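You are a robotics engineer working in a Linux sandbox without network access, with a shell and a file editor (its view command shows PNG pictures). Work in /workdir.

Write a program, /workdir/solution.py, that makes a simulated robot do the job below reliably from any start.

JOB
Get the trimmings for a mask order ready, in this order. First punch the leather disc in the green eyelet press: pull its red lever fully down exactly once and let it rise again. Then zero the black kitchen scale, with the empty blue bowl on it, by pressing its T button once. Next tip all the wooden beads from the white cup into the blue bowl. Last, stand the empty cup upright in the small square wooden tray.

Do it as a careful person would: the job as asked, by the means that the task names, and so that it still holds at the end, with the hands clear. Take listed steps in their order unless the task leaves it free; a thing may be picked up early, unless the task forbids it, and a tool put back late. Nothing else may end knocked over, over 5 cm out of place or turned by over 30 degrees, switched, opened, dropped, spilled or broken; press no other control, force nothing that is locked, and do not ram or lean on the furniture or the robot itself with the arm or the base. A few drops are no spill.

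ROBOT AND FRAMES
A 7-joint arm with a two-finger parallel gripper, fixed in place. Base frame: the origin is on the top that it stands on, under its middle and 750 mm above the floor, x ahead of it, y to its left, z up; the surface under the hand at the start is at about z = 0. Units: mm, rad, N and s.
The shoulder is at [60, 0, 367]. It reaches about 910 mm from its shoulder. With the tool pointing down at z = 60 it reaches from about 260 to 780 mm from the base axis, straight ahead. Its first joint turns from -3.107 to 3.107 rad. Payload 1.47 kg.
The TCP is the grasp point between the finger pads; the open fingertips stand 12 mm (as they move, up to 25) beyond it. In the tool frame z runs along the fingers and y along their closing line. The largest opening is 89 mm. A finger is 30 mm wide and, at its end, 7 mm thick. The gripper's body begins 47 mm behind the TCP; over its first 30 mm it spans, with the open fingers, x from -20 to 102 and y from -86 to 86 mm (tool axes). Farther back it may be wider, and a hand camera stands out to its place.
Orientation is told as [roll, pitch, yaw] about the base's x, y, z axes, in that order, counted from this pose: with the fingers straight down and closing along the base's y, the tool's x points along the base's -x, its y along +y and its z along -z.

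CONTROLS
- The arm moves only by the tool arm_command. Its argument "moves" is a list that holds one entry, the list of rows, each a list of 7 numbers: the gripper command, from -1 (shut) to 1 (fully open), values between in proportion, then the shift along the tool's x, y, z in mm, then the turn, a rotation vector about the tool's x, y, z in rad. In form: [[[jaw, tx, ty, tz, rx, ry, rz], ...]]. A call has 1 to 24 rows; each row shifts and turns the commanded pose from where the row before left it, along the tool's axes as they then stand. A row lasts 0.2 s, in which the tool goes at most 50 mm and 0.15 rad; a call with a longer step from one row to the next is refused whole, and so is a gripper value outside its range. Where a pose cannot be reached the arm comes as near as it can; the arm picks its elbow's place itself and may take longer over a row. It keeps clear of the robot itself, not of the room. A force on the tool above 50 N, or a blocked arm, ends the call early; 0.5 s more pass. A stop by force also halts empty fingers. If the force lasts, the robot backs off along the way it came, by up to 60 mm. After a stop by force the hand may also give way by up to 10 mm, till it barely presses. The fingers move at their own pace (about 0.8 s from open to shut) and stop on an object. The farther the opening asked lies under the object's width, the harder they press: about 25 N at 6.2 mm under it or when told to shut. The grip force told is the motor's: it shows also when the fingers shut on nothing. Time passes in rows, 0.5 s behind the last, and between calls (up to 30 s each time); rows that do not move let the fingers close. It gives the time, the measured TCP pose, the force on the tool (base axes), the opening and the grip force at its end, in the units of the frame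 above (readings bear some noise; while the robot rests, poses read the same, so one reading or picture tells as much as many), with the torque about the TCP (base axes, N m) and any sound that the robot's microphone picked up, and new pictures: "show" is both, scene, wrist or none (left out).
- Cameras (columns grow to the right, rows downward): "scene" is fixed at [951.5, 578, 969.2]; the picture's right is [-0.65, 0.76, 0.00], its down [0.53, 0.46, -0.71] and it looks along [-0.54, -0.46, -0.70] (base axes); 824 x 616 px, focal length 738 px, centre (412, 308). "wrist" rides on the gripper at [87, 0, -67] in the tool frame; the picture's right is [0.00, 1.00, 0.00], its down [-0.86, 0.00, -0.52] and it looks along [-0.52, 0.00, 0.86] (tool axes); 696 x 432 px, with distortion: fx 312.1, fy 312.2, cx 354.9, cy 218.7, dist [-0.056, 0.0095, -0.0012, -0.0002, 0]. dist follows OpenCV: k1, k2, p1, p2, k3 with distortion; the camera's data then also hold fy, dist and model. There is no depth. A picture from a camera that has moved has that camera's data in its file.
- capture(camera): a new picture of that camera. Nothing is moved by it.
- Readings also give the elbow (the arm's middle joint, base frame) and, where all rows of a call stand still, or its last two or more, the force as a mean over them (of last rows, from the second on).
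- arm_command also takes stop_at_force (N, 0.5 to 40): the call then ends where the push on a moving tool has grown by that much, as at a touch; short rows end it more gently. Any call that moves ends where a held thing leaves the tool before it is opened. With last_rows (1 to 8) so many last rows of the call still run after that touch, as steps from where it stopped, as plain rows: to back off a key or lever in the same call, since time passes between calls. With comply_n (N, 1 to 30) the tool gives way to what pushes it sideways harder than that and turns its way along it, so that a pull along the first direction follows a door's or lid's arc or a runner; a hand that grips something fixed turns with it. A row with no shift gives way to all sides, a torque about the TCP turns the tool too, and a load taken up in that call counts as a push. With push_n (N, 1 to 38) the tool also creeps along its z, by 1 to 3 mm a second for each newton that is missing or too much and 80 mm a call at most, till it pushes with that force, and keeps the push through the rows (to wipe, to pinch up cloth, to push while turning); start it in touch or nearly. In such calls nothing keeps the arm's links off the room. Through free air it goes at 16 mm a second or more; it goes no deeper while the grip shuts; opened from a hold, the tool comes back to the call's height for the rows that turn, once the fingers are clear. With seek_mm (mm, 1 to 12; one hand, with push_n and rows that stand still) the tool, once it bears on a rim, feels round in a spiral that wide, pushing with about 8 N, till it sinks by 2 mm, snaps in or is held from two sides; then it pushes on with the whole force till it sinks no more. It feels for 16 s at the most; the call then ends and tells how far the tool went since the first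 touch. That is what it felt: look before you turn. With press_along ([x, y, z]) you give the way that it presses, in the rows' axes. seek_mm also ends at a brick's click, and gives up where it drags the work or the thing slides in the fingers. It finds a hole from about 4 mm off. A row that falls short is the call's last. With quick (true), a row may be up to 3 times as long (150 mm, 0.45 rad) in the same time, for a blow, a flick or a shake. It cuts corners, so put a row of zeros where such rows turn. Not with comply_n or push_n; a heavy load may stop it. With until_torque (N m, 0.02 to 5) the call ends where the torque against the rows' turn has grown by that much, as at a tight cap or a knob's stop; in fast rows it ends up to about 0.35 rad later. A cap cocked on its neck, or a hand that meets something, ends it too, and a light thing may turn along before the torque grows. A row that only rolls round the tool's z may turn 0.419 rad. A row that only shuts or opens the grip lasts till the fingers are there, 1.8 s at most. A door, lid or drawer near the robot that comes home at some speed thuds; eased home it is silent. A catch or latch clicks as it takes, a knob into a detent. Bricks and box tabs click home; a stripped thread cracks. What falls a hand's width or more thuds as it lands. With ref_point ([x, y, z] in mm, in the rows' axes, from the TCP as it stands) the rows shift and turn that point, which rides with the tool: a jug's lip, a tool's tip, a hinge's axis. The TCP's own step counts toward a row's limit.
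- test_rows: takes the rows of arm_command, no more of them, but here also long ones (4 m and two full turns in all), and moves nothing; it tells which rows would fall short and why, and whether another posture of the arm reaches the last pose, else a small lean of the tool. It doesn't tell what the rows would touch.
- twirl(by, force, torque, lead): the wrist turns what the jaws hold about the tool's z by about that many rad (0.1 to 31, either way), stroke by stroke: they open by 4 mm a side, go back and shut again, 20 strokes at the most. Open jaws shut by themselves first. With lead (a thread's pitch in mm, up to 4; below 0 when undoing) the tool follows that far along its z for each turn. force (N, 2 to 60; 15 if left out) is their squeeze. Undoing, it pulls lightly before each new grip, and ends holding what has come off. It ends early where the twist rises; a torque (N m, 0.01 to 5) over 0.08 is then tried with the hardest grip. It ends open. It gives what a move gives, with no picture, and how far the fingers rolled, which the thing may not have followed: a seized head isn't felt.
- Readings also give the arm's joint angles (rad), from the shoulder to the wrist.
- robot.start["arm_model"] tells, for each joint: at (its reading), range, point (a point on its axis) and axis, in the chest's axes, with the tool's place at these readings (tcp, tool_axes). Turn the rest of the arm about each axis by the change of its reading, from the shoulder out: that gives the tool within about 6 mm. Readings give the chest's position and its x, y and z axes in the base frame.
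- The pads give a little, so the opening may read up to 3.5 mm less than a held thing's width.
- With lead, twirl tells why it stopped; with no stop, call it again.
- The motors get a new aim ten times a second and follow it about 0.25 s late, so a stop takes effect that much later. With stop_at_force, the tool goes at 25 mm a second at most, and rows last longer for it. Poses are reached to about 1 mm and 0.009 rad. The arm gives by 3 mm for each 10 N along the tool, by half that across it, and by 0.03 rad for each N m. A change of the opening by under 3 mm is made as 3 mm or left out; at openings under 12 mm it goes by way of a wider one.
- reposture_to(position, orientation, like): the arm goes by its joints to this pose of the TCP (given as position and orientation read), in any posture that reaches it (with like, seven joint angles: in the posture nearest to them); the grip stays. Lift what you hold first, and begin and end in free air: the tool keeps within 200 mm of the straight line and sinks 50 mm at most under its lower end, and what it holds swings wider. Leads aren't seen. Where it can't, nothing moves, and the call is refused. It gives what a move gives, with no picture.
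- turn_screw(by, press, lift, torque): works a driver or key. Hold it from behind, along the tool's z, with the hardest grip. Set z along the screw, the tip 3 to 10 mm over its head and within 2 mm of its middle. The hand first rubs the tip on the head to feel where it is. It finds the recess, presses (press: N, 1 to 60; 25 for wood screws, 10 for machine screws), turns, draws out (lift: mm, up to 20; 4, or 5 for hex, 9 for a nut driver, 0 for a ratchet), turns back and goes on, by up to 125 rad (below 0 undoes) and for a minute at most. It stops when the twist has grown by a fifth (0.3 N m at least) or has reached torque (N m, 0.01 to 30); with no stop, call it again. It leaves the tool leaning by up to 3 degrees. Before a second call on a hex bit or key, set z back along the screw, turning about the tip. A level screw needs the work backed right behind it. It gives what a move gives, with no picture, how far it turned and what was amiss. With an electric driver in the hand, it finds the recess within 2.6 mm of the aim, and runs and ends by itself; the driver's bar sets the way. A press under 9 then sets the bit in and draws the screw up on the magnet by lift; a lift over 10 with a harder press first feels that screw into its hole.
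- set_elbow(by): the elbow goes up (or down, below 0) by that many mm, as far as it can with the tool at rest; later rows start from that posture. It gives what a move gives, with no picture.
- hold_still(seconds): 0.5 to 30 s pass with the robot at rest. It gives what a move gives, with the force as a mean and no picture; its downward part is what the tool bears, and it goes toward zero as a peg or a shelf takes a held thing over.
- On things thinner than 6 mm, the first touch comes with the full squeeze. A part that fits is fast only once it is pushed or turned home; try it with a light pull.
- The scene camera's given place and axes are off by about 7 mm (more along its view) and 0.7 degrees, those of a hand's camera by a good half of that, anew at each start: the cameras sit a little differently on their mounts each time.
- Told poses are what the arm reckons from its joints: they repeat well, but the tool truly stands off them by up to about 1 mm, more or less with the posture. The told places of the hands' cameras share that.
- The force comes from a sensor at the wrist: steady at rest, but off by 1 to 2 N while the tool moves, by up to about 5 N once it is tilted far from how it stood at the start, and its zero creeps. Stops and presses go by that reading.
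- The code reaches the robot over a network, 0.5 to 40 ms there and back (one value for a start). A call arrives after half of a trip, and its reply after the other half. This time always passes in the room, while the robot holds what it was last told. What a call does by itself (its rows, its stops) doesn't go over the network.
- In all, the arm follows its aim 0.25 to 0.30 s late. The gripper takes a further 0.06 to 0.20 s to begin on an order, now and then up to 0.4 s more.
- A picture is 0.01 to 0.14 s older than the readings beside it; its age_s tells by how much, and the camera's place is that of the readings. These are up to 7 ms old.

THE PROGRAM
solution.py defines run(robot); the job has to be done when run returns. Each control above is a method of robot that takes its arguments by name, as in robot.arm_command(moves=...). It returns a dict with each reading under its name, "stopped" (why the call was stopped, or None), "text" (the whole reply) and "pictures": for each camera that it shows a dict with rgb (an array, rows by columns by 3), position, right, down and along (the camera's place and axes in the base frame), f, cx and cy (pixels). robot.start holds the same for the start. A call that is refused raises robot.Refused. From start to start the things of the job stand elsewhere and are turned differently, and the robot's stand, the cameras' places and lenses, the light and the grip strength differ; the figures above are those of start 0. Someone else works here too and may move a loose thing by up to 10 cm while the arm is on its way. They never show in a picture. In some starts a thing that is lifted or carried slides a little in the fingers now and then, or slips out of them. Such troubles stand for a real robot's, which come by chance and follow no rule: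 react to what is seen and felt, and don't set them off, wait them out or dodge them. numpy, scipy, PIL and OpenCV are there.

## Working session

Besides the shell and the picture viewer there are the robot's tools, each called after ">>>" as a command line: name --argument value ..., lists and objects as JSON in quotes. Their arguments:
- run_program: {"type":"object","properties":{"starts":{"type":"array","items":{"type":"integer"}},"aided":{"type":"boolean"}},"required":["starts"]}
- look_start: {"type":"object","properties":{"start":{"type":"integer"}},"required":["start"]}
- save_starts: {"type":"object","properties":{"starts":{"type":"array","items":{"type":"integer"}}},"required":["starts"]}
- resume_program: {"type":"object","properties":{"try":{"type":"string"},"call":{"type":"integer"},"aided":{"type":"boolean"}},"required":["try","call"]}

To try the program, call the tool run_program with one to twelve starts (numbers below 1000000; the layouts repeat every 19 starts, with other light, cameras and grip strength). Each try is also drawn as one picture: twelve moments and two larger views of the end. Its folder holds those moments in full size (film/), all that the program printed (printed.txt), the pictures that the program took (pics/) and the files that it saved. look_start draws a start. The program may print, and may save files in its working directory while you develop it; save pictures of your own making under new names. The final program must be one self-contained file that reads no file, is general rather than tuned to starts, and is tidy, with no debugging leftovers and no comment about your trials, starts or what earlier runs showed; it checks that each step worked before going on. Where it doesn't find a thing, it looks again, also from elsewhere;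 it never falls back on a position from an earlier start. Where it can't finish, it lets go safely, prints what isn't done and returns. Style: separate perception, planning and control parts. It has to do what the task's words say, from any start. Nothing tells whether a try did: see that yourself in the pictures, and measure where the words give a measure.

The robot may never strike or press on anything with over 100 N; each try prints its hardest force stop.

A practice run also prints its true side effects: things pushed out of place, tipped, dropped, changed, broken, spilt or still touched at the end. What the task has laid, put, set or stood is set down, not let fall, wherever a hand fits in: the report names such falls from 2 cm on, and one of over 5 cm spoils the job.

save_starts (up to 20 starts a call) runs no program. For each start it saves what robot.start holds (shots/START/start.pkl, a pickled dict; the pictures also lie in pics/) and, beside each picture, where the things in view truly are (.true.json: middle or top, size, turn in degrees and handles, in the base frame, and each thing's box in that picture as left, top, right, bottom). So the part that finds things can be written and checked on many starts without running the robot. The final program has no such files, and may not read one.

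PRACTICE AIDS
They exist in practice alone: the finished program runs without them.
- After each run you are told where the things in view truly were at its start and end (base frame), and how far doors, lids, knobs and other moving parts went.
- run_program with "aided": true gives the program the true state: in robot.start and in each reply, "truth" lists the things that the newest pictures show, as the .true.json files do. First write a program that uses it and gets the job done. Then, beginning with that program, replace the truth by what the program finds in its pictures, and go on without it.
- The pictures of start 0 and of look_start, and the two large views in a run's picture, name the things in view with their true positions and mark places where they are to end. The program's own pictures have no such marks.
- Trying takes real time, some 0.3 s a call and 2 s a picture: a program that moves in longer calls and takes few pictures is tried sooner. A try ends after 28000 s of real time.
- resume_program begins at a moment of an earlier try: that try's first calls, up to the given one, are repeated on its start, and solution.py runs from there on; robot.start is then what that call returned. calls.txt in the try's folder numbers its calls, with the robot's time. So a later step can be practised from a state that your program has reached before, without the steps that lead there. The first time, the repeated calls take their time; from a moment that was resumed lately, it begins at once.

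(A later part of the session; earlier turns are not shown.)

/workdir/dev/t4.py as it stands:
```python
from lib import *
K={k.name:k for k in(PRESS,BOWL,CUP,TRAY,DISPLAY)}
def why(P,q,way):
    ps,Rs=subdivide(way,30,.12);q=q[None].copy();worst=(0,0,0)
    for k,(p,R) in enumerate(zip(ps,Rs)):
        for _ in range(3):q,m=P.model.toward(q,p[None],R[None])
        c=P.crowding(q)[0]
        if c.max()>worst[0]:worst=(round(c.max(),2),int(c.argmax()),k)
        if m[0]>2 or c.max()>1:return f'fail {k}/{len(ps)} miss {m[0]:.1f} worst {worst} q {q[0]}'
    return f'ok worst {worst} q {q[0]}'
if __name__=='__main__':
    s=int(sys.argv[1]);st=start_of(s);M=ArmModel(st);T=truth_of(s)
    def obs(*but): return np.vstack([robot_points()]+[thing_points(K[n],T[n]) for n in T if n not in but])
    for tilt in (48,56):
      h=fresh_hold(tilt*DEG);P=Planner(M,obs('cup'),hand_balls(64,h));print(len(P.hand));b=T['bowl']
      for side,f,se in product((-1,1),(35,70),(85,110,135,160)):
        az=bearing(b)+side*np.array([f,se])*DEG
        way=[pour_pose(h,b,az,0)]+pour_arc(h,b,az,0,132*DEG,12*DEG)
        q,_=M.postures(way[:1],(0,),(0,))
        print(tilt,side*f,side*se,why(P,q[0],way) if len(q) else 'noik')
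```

```bash
cd /workdir; wc -l parts/*.py; cat parts/0_head.py; cat dev/t38.py; cat dev/build.sh
```

```text
  142 parts/0_head.py
  335 parts/1_see.py
  130 parts/2_see.py
  455 parts/3_plan.py
  552 parts/4_control.py
 1614 total
"""Get the trimmings for a mask order ready.

Pull the eyelet press's lever, zero the scale, tip the beads into the bowl and stand
the cup in the tray. Lengths are in mm, angles in rad; a pose is (position, axes).
"""
import copy
import math
from collections import namedtuple
from dataclasses import dataclass
from itertools import product

import cv2
import numpy as np
from scipy.optimize import least_squares
from scipy.spatial import cKDTree
from scipy.spatial.transform import Rotation

# ======================================================================================
# Geometry, and the sizes of things
# ======================================================================================

DEG = math.pi / 180
UP = np.array([0.0, 0.0, 1.0])
TOOL_AT_ZERO = np.diag([-1.0, 1.0, -1.0])
SHOULDER = np.array([60.0, 0.0, 367.0])
FULL_OPENING = 89.0
SHUT_FINGERTIP = np.array([-15.5, 0.0, 25.0])   # its lowest edge when the tool leans
CAMERA, CAMERA_RADIUS = np.array([90.0, 0.0, -84.0]), 24.0      # a ball round its housing

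# The press: origin under the lever's pivot, x the way the lever is pulled.
PIVOT_HEIGHT = 165.0
LEVER_UP, LEVER_DOWN = 15 * DEG, 80 * DEG       # from the vertical
HANDLE_SPAN, HANDLE_RADIUS = (121.0, 216.0), 11.7
LEVER_BAR = (-12, 12), (-12, 12), (0, 223)      # boxes are spans of x, y and z
PRESS_PLATE = (-97, 68), (-48, 48), (0, 14)
PRESS_FRAME = [((-80, -40), (-18, 18), (14, 145)), ((-80, 48), (-18, 18), (105, 145)),
               ((12, 48), (-18, 18), (14, 105)), ((-26, 26), (-18, 18), (140, 191))]

# The scale: origin in the middle of its display, x away from the bowl.
SCALE_HEIGHT = 18.0
SCALE_BODY = (-198, 22), (-85, 85), (0, SCALE_HEIGHT)
SCALE_PAN = (-190, -20), (-75, 75)              # where the bowl's middle may be
PAN_MIDDLE = np.array([-104.0, 0.0, 0.0])
BUTTON = np.array([0.0, 55.5, 21.0])

BOWL_RADIUS, BOWL_RIM, BOWL_FLARE = 55.0, 64.0, 15 * DEG
CUP_RADIUS, CUP_FOOT_RADIUS, CUP_HEIGHT = 33.0, 26.0, 60.0
TRAY_SIDE, TRAY_FLOOR, TRAY_RIM = 105.0, 4.0, 12.0
TRAY_MIDDLE = (-20, 20), (-20, 20)              # where the cup's foot is clear of the rim

# How the cup sits in the hand: its rim's middle in the tool frame, and the tool's tilt
# at which it is upright.
Hold = namedtuple("Hold", "rim tilt")


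class Setback(Exception):
    """A step did not go as it should."""


def turned(vector):
    return Rotation.from_rotvec(vector).as_matrix()


def turn_between(axes, other):
    """Rotation vector from one set of axes to another, told in the first."""
    return Rotation.from_matrix(axes.T @ other).as_rotvec()


def heading(azimuth):
    return np.array([math.cos(azimuth), math.sin(azimuth), 0.0])


def bearing(point):
    """Azimuth of a point as seen from the shoulder."""
    return math.atan2(point[1] - SHOULDER[1], point[0] - SHOULDER[0])


def wrapped(angle):
    return (angle + math.pi) % (2 * math.pi) - math.pi


def apart(a, b):
    """Level distance of two points."""
    return math.hypot(a[0] - b[0], a[1] - b[1])


def at_height(point, z):
    return np.array([point[0], point[1], z], float)


def lean(azimuth, tilt):
    """Tool axes with the fingers `tilt` off straight down toward `azimuth`, camera on top."""
    return turned(UP * azimuth) @ turned([0, -tilt, 0]) @ np.diag([1.0, -1.0, -1.0])


def shifted(pose, by):
    return pose[0] + by, pose[1]


def placed(points, place):
    """Points of a thing in the base frame; place is (x, y, yaw)."""
    c, s = math.cos(place[2]), math.sin(place[2])
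    return np.asarray(points) @ np.array([[c, s, 0], [-s, c, 0], [0, 0, 1]]) + at_height(place, 0)


def subdivide(poses, shift, turn):
    """Positions and axes along straight moves through the poses, in steps no longer than given."""
    points, axes = [np.array([poses[0][0]])], [np.array([poses[0][1]])]
    for (p0, r0), (p1, r1) in zip(poses, poses[1:]):
        vector = turn_between(r0, r1)
        count = max(1, math.ceil(max(np.linalg.norm(p1 - p0) / shift, np.linalg.norm(vector) / turn)))
        share = np.arange(1, count + 1)[:, None] / count
        points.append(p0 + share * (p1 - p0))
        axes.append(r0 @ turned(share * vector))
    return np.concatenate(points), np.concatenate(axes)


def ring(radius, z, count=40):
    angles = np.arange(count) * 2 * math.pi / count
    return np.column_stack([radius * np.cos(angles), radius * np.sin(angles), np.full(count, z)])


def slab(length, width, z, corner, middle=0.0):
    """Outline of a rectangle with rounded corners, counter-clockwise."""
    arcs = []
    for k, (sx, sy) in enumerate([(1, 1), (-1, 1), (-1, -1), (1, -1)]):
        centre = np.array([middle + sx * (length / 2 - corner), sy * (width / 2 - corner), z])
        arcs += [centre + corner * heading((k + part) * math.pi / 2) for part in (0, 1 / 3, 2 / 3, 1)]
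    return np.array(arcs)


def block(xs, ys, zs, step=None):
    """Corners of a box or, with a step, points that fill it."""
    spans = [np.linspace(a, b, math.ceil((b - a) / step) + 1 if step else 2) for a, b in (xs, ys, zs)]
    return np.stack(np.meshgrid(*spans), -1).reshape(-1, 3)


def on_lever(points, angle=LEVER_UP):
    """Points told along the lever (z from the pivot outward) in the press's frame."""
    return np.asarray(points) @ turned([0, angle, 0]).T + UP * PIVOT_HEIGHT


import lib
from t4 import *
L=pickle.load(open('/workdir/runs/023_start302/log.pkl','rb'));cl=L['clutter'];pl=L['views'][12]['places'];T=truth_of(302);M=ArmModel(start_of(302))
print({k:pl[k]-T[k] for k in T});print('clutter near cup',cl[np.hypot(*(cl[:,:2]-pl['cup'][:2]).T)<70].shape)
for H in (32.,36.,40.):
  lib.GRIP_HEIGHT=H
  for name,c in (('clutter',cl),('none',cl[:0])):
    obs=np.vstack([robot_points(),c]+[thing_points(K[n],pl[n]) for n in pl if n!='cup'])
    G=Planner(M,obs,hand_balls(81)).from_gate(grip_routes(pl['cup']));g=plan_grip(M,obs,pl['cup'],lambda h,p:pour_routes(h,p,pl['bowl']))
    print(H,name,len(G),len({x.choice for x in G}),g and (round(g.cost,2),np.array(g.choice)/DEG))
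h=fresh_hold(48*DEG)
for tip in (108,124,132):
    p=pour_pose(h,T['bowl'],np.array([40,135])*DEG,tip*DEG);c=p[0]+p[1]@CAMERA;print(tip,'camera z',round(c[2]),'from bowl axis',round(apart(c,T['bowl'])))
#!/bin/bash
cd /workdir; if [ "$1" = final ]; then cat parts/*.py > solution.py; else cat parts/*.py dev/wrap.py > solution.py; fi; python3 -c "import solution" && echo built
```

```bash
cd /workdir; cat parts/1_see.py
```

```text
# ======================================================================================
# Perception
# ======================================================================================

WORK_AREA = ((100.0, 1020.0), (-600.0, 600.0))
OUTLINE_SAMPLES = 60

# A part is a convex body, the mix of red, green and blue in which it stands out, the share
# of its outline that has to be in view, and the convex bodies that may hide it.
Part = namedtuple("Part", "vertices mix needed screens", defaults=[0.6, ()])
Sighting = namedtuple("Sighting", "place support")


@dataclass(eq=False)
class Kind:
    """What a thing looks like."""
    name: str
    top: np.ndarray     # its top outline
    period: float       # the turn after which that repeats; 0 if it is round
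    parts: list
    tint: tuple         # the range of (mix - grey) / grey for the colour of its first part


GREY, WHITE = (1 / 3, 1 / 3, 1 / 3), (0, 0, 1)
RED, TEAL, BLUE, WOOD = (2, -2, 0), (-1, 2, 0), (-1, 0, 2), (2, 0, -1)
PLATE_TOP, TRAY_TOP = slab(162, 95, 13.5, 5, middle=-14.5), slab(TRAY_SIDE, TRAY_SIDE, TRAY_RIM, 11)
DISPLAY_TOP = slab(25, 61, SCALE_HEIGHT + 0.5, 0.5)
HANDLE = Part(on_lever(np.vstack([ring(HANDLE_RADIUS, z, 16) for z in HANDLE_SPAN])), RED)
CUP_BODY = np.vstack([ring(CUP_RADIUS, CUP_HEIGHT), ring(CUP_FOOT_RADIUS, 0)])
BOWL_BODY = np.vstack([ring(BOWL_RADIUS, BOWL_RIM), ring(48, 42), ring(24, SCALE_HEIGHT)])

PLATE = Part(np.vstack([PLATE_TOP, PLATE_TOP * [1, 1, 0.2]]), TEAL, 0.5,
             [block(*solid) for solid in PRESS_FRAME] + [on_lever(block(*LEVER_BAR))])

PRESS = Kind("press", PLATE_TOP, 2 * math.pi, [PLATE, HANDLE], (0.03, 9))
BOWL = Kind("bowl", ring(BOWL_RADIUS, BOWL_RIM), 0, [Part(BOWL_BODY, BLUE)], (0.03, 9))
HALF_HIDDEN_BOWL = Kind("bowl", BOWL.top, 0, [Part(BOWL_BODY, BLUE, 0.4)], BOWL.tint)
CUP = Kind("cup", ring(CUP_RADIUS, CUP_HEIGHT), 0, [Part(CUP_BODY, WHITE)], (-1, 1))
TRAY = Kind("tray", TRAY_TOP, math.pi / 2,
            [Part(np.vstack([TRAY_TOP, slab(97, 97, 0, 9)]), WOOD)], (0.12, 9))
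DISPLAY = Kind("scale's display", DISPLAY_TOP, math.pi, [Part(DISPLAY_TOP, GREY, 0.55)], (-1, 1))


def hand_bodies(opening):
    """Convex bodies, in the tool frame, of what the hand's camera sees of the hand."""
    bodies = [block((-25, 25), (-55, 55), (-60, -47))]
    inner, tip = opening / 2, 25 - 13 * (opening / FULL_OPENING) ** 2
    for side in (1, -1):
        knuckle = block((-15, 15), (inner, inner + 20), (tip - 55, tip - 40))
        bodies.append(block((-16, 16), (inner, inner + 11), (tip - 45, tip)) * [1, side, 1])
        bodies.append(np.vstack([knuckle, block((-12, 12), (25, 50 + 0.8 * inner), (-65, -58))]) * [1, side, 1])
    return bodies


class View:
    """One picture of the hand's camera, with the pose that the tool had."""

    def __init__(self, picture, tool, opening):
        self.rgb = np.asarray(picture["rgb"], np.float32)
        self.tool, self.opening = tool, opening
        left, _, right = np.linalg.svd(np.array([picture[k] for k in ("right", "down", "along")], float))
        self.told = np.array(picture["position"], float), left @ right
        self.origin, self.axes = self.told
        self.focal = np.array([picture["f"], picture.get("fy", picture["f"])], float)
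        self.centre = np.array([picture["cx"], picture["cy"]], float)
        self.distortion = np.array(picture.get("dist", np.zeros(5)), float)
        self.channels = {}
        self.clear = np.ones(self.rgb.shape[:2], np.uint8)
        for body in hand_bodies(opening):
            self.clear &= 1 - self.cover(body @ tool[1].T + tool[0], 11)

    def correct(self, mount):
        """Apply the mount's error: a shift in mm and a turn in mrad, in the camera's axes."""
        self.origin = self.told[0] + mount[:3] @ self.told[1]
        self.axes = turned(mount[3:] * 1e-3) @ self.told[1]

    def project(self, points):
        local = (np.asarray(points, float) - self.origin) @ self.axes.T
        depth = np.maximum(local[..., 2], 1e-3)
        x, y = np.clip(local[..., 0] / depth, -2, 2), np.clip(local[..., 1] / depth, -2, 2)
        k1, k2, p1, p2, k3 = self.distortion
        r2 = x * x + y * y
        gain = 1 + r2 * (k1 + r2 * (k2 + r2 * k3))
        bent = [x * gain + 2 * p1 * x * y + p2 * (r2 + 2 * x * x), y * gain + p1 * (r2 + 2 * y * y) + 2 * p2 * x * y]
        return np.stack(bent, -1) * self.focal + self.centre

    def on_level(self, pixels, z):
        """Where the rays through the pixels meet the height z."""
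        bent = ((pixels - self.centre) / self.focal).reshape(-1, 1, 2)
        flat = cv2.undistortPoints(bent, np.eye(3), self.distortion).reshape(-1, 2)
        rays = np.column_stack([flat, np.ones(len(flat))]) @ self.axes
        return self.origin + rays * ((z - self.origin[2]) / rays[:, 2:])

    def cover(self, body, margin):
        """Mask of the pixels that a convex body covers."""
        mask = np.zeros(self.clear.shape, np.uint8)
        hull = cv2.convexHull(np.round(self.project(body)).astype(np.int32))
        cv2.fillConvexPoly(mask, hull, 1)
        cv2.polylines(mask, [hull], True, 1, 2 * margin + 1)
        return mask

    def without(self, body, margin):
        """This view with what a body covers left out."""
        view = copy.copy(self)
        view.clear = self.clear & (1 - self.cover(body, margin))
        return view

    def whole(self):
        """This view with nothing left out, for what lies before the fingers."""
        view = copy.copy(self)
        view.clear = np.ones_like(self.clear)
        return view

    def channel(self, mix):
        if mix not in self.channels:
            mixed = np.maximum(self.rgb @ np.array(mix, np.float32), 0)
            self.channels[mix] = cv2.GaussianBlur(mixed, (0, 0), 0.6)
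        return self.channels[mix]

    @staticmethod
    def sample(image, pixels, how=cv2.INTER_LINEAR):
        grid = np.atleast_2d(pixels[..., 0]).astype(np.float32), np.atleast_2d(pixels[..., 1]).astype(np.float32)
        return cv2.remap(image, *grid, how).reshape(pixels.shape[:-1] + image.shape[2:])

    def shows(self, pixels):
        inside = np.all((pixels > 2) & (pixels < np.array(self.clear.shape[::-1]) - 3), -1)
        return inside & (self.sample(self.clear, pixels, cv2.INTER_NEAREST) > 0)

    def from_above(self, mix, grid):
        """The picture laid on a grid of points, and where it shows them."""
        pixels = self.project(grid)
        return self.sample(self.channel(mix), pixels), self.shows(pixels)


def level_grid(area, z, step):
    xs, ys = np.meshgrid(np.arange(*area[0], step), np.arange(*area[1], step))
    return np.stack([xs, ys, np.full(xs.shape, float(z))], -1)


def around(point, radius):
    return (point[0] - radius, point[0] + radius), (point[1] - radius, point[1] + radius)


def band_pass(image, coarse):
    return cv2.GaussianBlur(image, (0, 0), 1) - cv2.GaussianBlur(image, (0, 0), coarse)


def contrast(inside, outside):
    return (inside - outside) / (inside + outside + 20)


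# ---- The camera's mount, from the table's pattern as several views show it ----

def table_pattern(view, grid):
    """Band-passed top view of the table, and where nothing else is in it."""
    light, shown = view.from_above(GREY, grid)
    pattern = band_pass(np.log(light + 8), 7)
    steep = np.linalg.norm(grid[..., :2] - view.origin[:2], axis=-1) < 1.3 * view.origin[2]
    return pattern, shown & steep & (np.abs(pattern) < 0.45)


def pattern_shifts(first, second, reach, half=18):
    """Rows of (column, row, column shift, row shift) for patches found in both patterns."""
    usable = cv2.erode((first[1] & second[1]).astype(np.uint8), np.ones((2 * half + 1,) * 2, np.uint8))
    wide, found = half + reach, []
    for row, col in product(*(range(wide, size - wide, 20) for size in usable.shape)):
        if not usable[row, col]:
            continue
        match = cv2.matchTemplate(second[0][row - wide:row + wide + 1, col - wide:col + wide + 1],
                                  first[0][row - half:row + half + 1, col - half:col + half + 1],
                                  cv2.TM_CCOEFF_NORMED)
        _, peak, _, (x, y) = cv2.minMaxLoc(match)
        if peak < 0.7 or not (0 < x < 2 * reach and 0 < y < 2 * reach):
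            continue
        before, after = match[[y, y - 1], [x - 1, x]], match[[y, y + 1], [x + 1, x]]
        sharpness = 2 * peak - before - after
        if sharpness.min() > 0.01:
            found.append([col, row, *(np.array([x, y]) - reach + (after - before) / (2 * sharpness))])
    return np.array(found).reshape(-1, 4)


def fit_mount(views, mount, reaches):
    """The mount error with which the views agree best on the table."""
    step = 1.5
    grid = level_grid(WORK_AREA, 0, step)
    for reach in reaches:
        for view in views:
            view.correct(mount)
        patterns, pairs = [table_pattern(view, grid) for view in views], []
        for i, j in product(range(len(views)), repeat=2):
            shifts = pattern_shifts(patterns[i], patterns[j], reach) if i < j else ()
            if len(shifts):
                here = grid[shifts[:, 1].astype(int), shifts[:, 0].astype(int)]
                there = here + np.pad(shifts[:, 2:] * step, ((0, 0), (0, 1)))
                pairs.append((views[i], views[i].project(here), views[j], views[j].project(there)))

        def misfit(error):
            for view in views:
                view.correct(error)
            gaps = [(a.on_level(u, 0) - b.on_level(v, 0))[:, :2].ravel() for a, u, b, v in pairs]
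            return np.concatenate(gaps + [error / [3, 3, 3, 5, 5, 5]])

        for scale in (3.0, 0.8):
            mount = least_squares(misfit, mount, loss="cauchy", f_scale=scale).x
    for view in views:
        view.correct(mount)
    return mount


# ---- Finding things by their outlines ----

def along_outline(corners, count):
    """Even samples of a convex polygon: the corners beside each, its share between them, its normal."""
    edges = np.roll(corners, -1, 0) - corners
    lengths = np.linalg.norm(edges, axis=1) + 1e-9
    ends = np.cumsum(lengths)
    way = (np.arange(count) + 0.5) / count * ends[-1]
    k = np.searchsorted(ends, way)
    normals = edges[k][:, ::-1] * [1, -1] / lengths[k, None]
    normals *= np.sign(np.sum(normals * (corners[k] - corners.mean(0)), 1))[:, None]
    return k, (k + 1) % len(corners), (1 - (ends[k] - way) / lengths[k])[:, None], normals


def outline_votes(view, kind, area, step, keep):
    """The places at which most of the kind's top outline is brighter inside than outside."""
    grid = level_grid(area, kind.top[0, 2], step)
    light, shown = view.from_above(kind.parts[0].mix, grid)
    a, b, share, normals = along_outline(kind.top[:, :2], 32)
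    points = kind.top[a, :2] * (1 - share) + kind.top[b, :2] * share
    pad = math.ceil(np.linalg.norm(points, axis=1).max() / step) + 4
    padded = np.pad(np.where(shown, light, np.nan), pad, constant_values=np.nan)
    rows, cols = light.shape
    best, best_yaw = np.zeros(light.shape), np.zeros(light.shape)
    for yaw in np.arange(0, kind.period or 1e-3, 6 * DEG):
        axes = turned(UP * yaw)[:2, :2]
        votes = np.zeros(light.shape, np.float32)
        for point, normal in zip(points @ axes.T / step + pad, normals @ axes.T):
            (x0, y0), (x1, y1) = np.round([point - 1.4 * normal, point + 1.6 * normal]).astype(int)
            edge = contrast(padded[y0:y0 + rows, x0:x0 + cols], padded[y1:y1 + rows, x1:x1 + cols])
            votes += np.where(np.isnan(edge), 0.06, np.clip(edge, 0, 0.3))
        best_yaw[votes > best] = yaw
        best = np.maximum(best, votes)
    places = []
    for _ in range(keep):
        row, col = np.unravel_index(best.argmax(), best.shape)
        if best[row, col] < 0.3 * 0.3 * len(points):
            break
        places.append(np.array([*grid[row, col, :2], best_yaw[row, col]]))
        cv2.circle(best, (int(col), int(row)), int(20 / step), 0, -1)
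    return places


def seek_edges(view, part, to_base, reach):
    """Silhouette points of a part that the view shows, with the edges found within reach of them."""
    pixels = view.project(to_base(part.vertices))
    hull = cv2.convexHull(pixels.astype(np.float32), returnPoints=False)[:, 0]
    a, b, share, normals = along_outline(pixels[hull], OUTLINE_SAMPLES)
    points = part.vertices[hull[a]] * (1 - share) + part.vertices[hull[b]] * share
    expected = view.project(to_base(points))
    offsets = np.arange(-reach - 1.5, reach + 1.6, 0.25)
    lines = expected[:, None] + offsets[:, None] * normals[:, None]
    shown = view.shows(lines[:, [0, len(offsets) // 2, -1]]).all(1)
    for body in part.screens:
        shown &= view.sample(view.cover(to_base(body), 3), expected, cv2.INTER_NEAREST) == 0
    light = view.sample(view.channel(part.mix), lines)
    inside, outside, offsets = light[:, :-12], light[:, 12:], offsets[6:-6]
    pick = ((inside - outside) / np.sqrt(inside + outside + 20) * (1 - 0.3 * (offsets / reach) ** 2)).argmax(1)
    strong = contrast(inside, outside)[np.arange(len(pick)), pick] > 0.08
    good = shown & strong & (np.abs(offsets[pick]) < reach)
    return points[good], (expected + offsets[pick, None] * normals)[good], normals[good], shown.sum()


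def fit_parts(views, parts, mover, values, stiffness=0.01, reaches=(9, 5, 3)):
    """Fit the values from which mover(points, values) puts the parts into the base frame.

    The stiffness holds them to those given. Also gives, for each part, the share of its
    outline that edges bear out.
    """
    start = np.array(values, float)
    for reach in reaches:
        found = [(k, view, *seek_edges(view, part, lambda p: mover(p, values), reach))
                 for view, (k, part) in product(views, enumerate(parts))]

        def gaps(trial):
            return [np.sum((view.project(mover(points, trial)) - edges) * normals, 1)
                    for _, view, points, edges, normals, _ in found]

        values = least_squares(lambda trial: np.concatenate(gaps(trial) + [(trial - start) * stiffness]),
                               values, loss="cauchy", x_scale="jac", max_nfev=12).x
    borne, shown = np.zeros(len(parts)), np.zeros(len(parts))
    for (k, view, *_, count), gap in zip(found, gaps(values)):
        size = np.ptp(view.project(mover(parts[k].vertices, values)), axis=0).min()
        borne[k] += np.sum(np.abs(gap) < 1.2 + 0.006 * size)
        shown[k] += count
    return values, borne / np.maximum(shown, [part.needed * OUTLINE_SAMPLES for part in parts])


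def tint(views, kind, place):
    """How much the colour just inside the kind's top outline leans toward its mix."""
    middle = kind.top.mean(0)
    points = placed(np.vstack([middle + (kind.top - middle) * share for share in (0.7, 0.85)]), place)
    values = []
    for view in views:
        pixels = view.project(points)
        colours = view.sample(view.rgb, pixels)[view.shows(pixels)]
        values += list(colours @ kind.parts[0].mix / (colours.mean(1) + 1) - 1)
    return np.percentile(values, 65) if values else -9


def examine(views, kind, place):
    """Fit a kind of thing near a place; the support is 0 if it has the wrong colour."""
    values, support = fit_parts(views, kind.parts, lambda points, v: placed(points, v) + UP * v[3],
                                np.r_[place, 0], stiffness=np.array([0.01, 0.01, 0.01, 0.4]))
    place = values[:3]
    fitting = abs(values[3]) < 8 and kind.tint[0] < tint(views, kind, place) < kind.tint[1]
    return Sighting(place, support.min() * fitting)


def search(views, kind, area=WORK_AREA, step=3.0, least=0.6):
    """The place (x, y, yaw) of the best match for a kind of thing, or None."""
    tried, best = [], Sighting(None, least)
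    for view in views:
        for place in outline_votes(view, kind, area, step, keep=4):
            turns = (0, math.pi) if kind is PRESS else (0,)
            for turn in turns:
                middle = kind.top.mean(0)
                guess = np.array([*(placed(middle, place) - placed(middle, [0, 0, place[2] + turn]))[:2],
                                  place[2] + turn])
                if any(apart(guess, other) < 5 and abs(wrapped(guess[2] - other[2])) < 0.1 for other in tried):
                    continue
                tried.append(guess)
                best = max(best, examine(views, kind, guess), key=lambda sighting: sighting.support)
    return best.place
```

```bash
cd /workdir; cat parts/2_see.py
```

```text
def relocate(views, kind, place):
    """Where a thing is now that was at the given place; None if the views don't show it."""
    sighting = examine(views, kind, place)
    if sighting.support > 0.8:
        return sighting.place
    found = search(views, kind, around(place, 190), 1.5 if kind is DISPLAY else 2.5, max(0.6, sighting.support))
    return sighting.place if found is None and sighting.support > 0.6 else found


# ---- Closer looks: the lever, the display and the cup in the hand ----

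def lever_is_up(views, press):
    shift, support = fit_parts(views, [HANDLE], lambda points, by: placed(points, press + [*by, 0]), np.zeros(2))
    return support[0] > 0.5 and np.linalg.norm(shift) < 10


def facing_away(display, bowl):
    """The display's place with its x axis pointing away from the bowl."""
    flipped = (display[:2] - bowl[:2]) @ heading(display[2])[:2] < 0
    return display + [0, 0, math.pi * flipped]


def lies_within(point, place, area):
    """Whether a point lies in an area that is told in the frame of a thing at the given place."""
    local = placed(at_height(point - place, 0), [0, 0, -place[2]])
    return all(low < value < high for value, (low, high) in zip(local, area))


def find_button(view, display):
    """The middle of the letter T, if it shows about where the display's place puts it."""
    grid = placed(level_grid(around(BUTTON, 26), BUTTON[2], 0.5), display)
    light, shown = view.from_above(GREY, grid)
    letter = np.zeros((27, 27), np.float32)
    letter[5:22, 4:8] = letter[11:16, 4:23] = 1
    match = cv2.matchTemplate(band_pass(light, 4), band_pass(letter, 4), cv2.TM_CCOEFF_NORMED)
    _, peak, _, (col, row) = cv2.minMaxLoc(match)
    return grid[row + 13, col + 13] if peak > 0.56 and shown[row + 13, col + 13] else None


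def reads_zero(view, display):
    """Whether the text is as short as "0 g"; None if it can't be made out."""
    step = 0.5
    light, shown = view.from_above(GREY, placed(level_grid(((-8, 5), (-27, 27)), SCALE_HEIGHT, step), display))
    paper = cv2.morphologyEx(light, cv2.MORPH_CLOSE, np.ones((25, 1), np.uint8))
    darkness = ((paper - light) / (paper + 15)).max(1)
    if not shown.all() or darkness.max() < 0.15:
        return None
    inked = np.flatnonzero(darkness > 0.3 * darkness.max())
    span, middle = (inked[-1] - inked[0]) * step, (inked[-1] + inked[0]) / 2 * step - 27
    return bool(span < 36) if span > 24 and abs(middle) < 3.5 else None


def held_points(points, hold, tool):
    """Points of the held cup in the base frame."""
    return ((points - UP * CUP_HEIGHT) @ lean(0, hold.tilt) + hold.rim) @ tool[1].T + tool[0]


def measure_hold(view, hold):
    """How the cup sits between the fingers, also if it has slid; None if its rim isn't seen there."""
    def mover(points, rim):
        return held_points(points, Hold(rim, hold.tilt), view.tool)

    axis, upward = UP @ lean(0, hold.tilt), UP @ view.tool[1]
    found, least = None, 0.5
    for distance, way in [(0, axis), *product((10, 20, 30, 40, -10), (axis, upward, (axis + upward) / 2))]:
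        rim, (support,) = fit_parts([view.whole()], CUP.parts, mover, hold.rim - distance * way, reaches=(16, 9, 5, 3))
        if support > least:
            found, least = Hold(rim, hold.tilt), support + 0.05
        if support > 0.78:
            break
    return found


def beads_in_cup(view, hold):
    """Whether anything of a bead's size, coloured or dark, shows inside the held cup."""
    inside = view.cover(held_points(ring(CUP_RADIUS - 7, CUP_HEIGHT), hold, view.tool), 0)
    rgb, grey = cv2.GaussianBlur(view.rgb, (0, 0), 1.5), cv2.GaussianBlur(view.channel(GREY), (0, 0), 1.5)
    warmth = (rgb[..., 0] - rgb[..., 2]) / (rgb[..., 0] + 25)
    dark = grey + 8 < 0.52 * (cv2.morphologyEx(grey, cv2.MORPH_CLOSE, disc(35)) + 8)
    spots = ((warmth > 0.39) | dark) * inside * view.clear
    return bool(cv2.morphologyEx(spots, cv2.MORPH_OPEN, disc(9)).any())


# ---- Whatever else stands on the table ----

def disc(size):
    return cv2.getStructuringElement(cv2.MORPH_ELLIPSE, (size, size))


def thing_bodies(kind, place):
    """Convex bodies that make up a thing."""
    if kind is PRESS:
        bodies = [block(*PRESS_PLATE)] + PLATE.screens
    else:
        bodies = [block(*SCALE_BODY) if kind is DISPLAY else kind.parts[0].vertices]
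    return [placed(body, place) for body in bodies]


def clutter_heights(views, known, grid):
    """Over each point of the grid, the height at which the views agree on some edge; 0 for the table."""
    levels, edges = np.arange(0, 91, 6), []
    for view in views:
        light = np.log(view.channel(GREY) + 20)
        unknown = np.max([view.cover(body, 8) for body in known], 0) == 0
        edges.append(np.where(unknown, band_pass(light, 4), np.nan))
    agreement = []
    for z in levels:
        laid = []
        for view, image in zip(views, edges):
            pixels = view.project(grid + UP * z)
            steep = np.linalg.norm(grid[..., :2] - view.origin[:2], axis=-1) < 1.1 * view.origin[2]
            laid.append(np.where(view.shows(pixels) & steep, view.sample(image, pixels), np.nan))
        count, total, power = np.sum(~np.isnan(laid), 0), np.nansum(laid, 0), np.nansum(np.square(laid), 0)
        shared = (total ** 2 - power) / np.maximum(count - 1, 1) * (count >= 3)
        agreement.append(cv2.blur(shared, (7, 7)) / (cv2.blur(power, (7, 7)) + 0.01))
    agreement = np.array(agreement)
    raised = (agreement.max(0) > 0.4) & (agreement.max(0) > agreement[:2].max(0) + 0.15)
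    return levels[agreement.argmax(0)] * cv2.morphologyEx(raised.astype(np.uint8), cv2.MORPH_OPEN, disc(3))


def clutter_points(views, known):
    """Points that fill what stands on the table besides the known bodies; tall things get a margin."""
    grid = level_grid(WORK_AREA, 0, 3)
    heights, points = clutter_heights(views, known, grid), []
    for z in range(12, 91, 6):
        filled = cv2.dilate((heights >= z).astype(np.uint8), disc(7 if z >= 60 else 1))
        points.append(grid[::2, ::2][filled[::2, ::2] > 0] + UP * (z + 4))
    return np.vstack(points)
```

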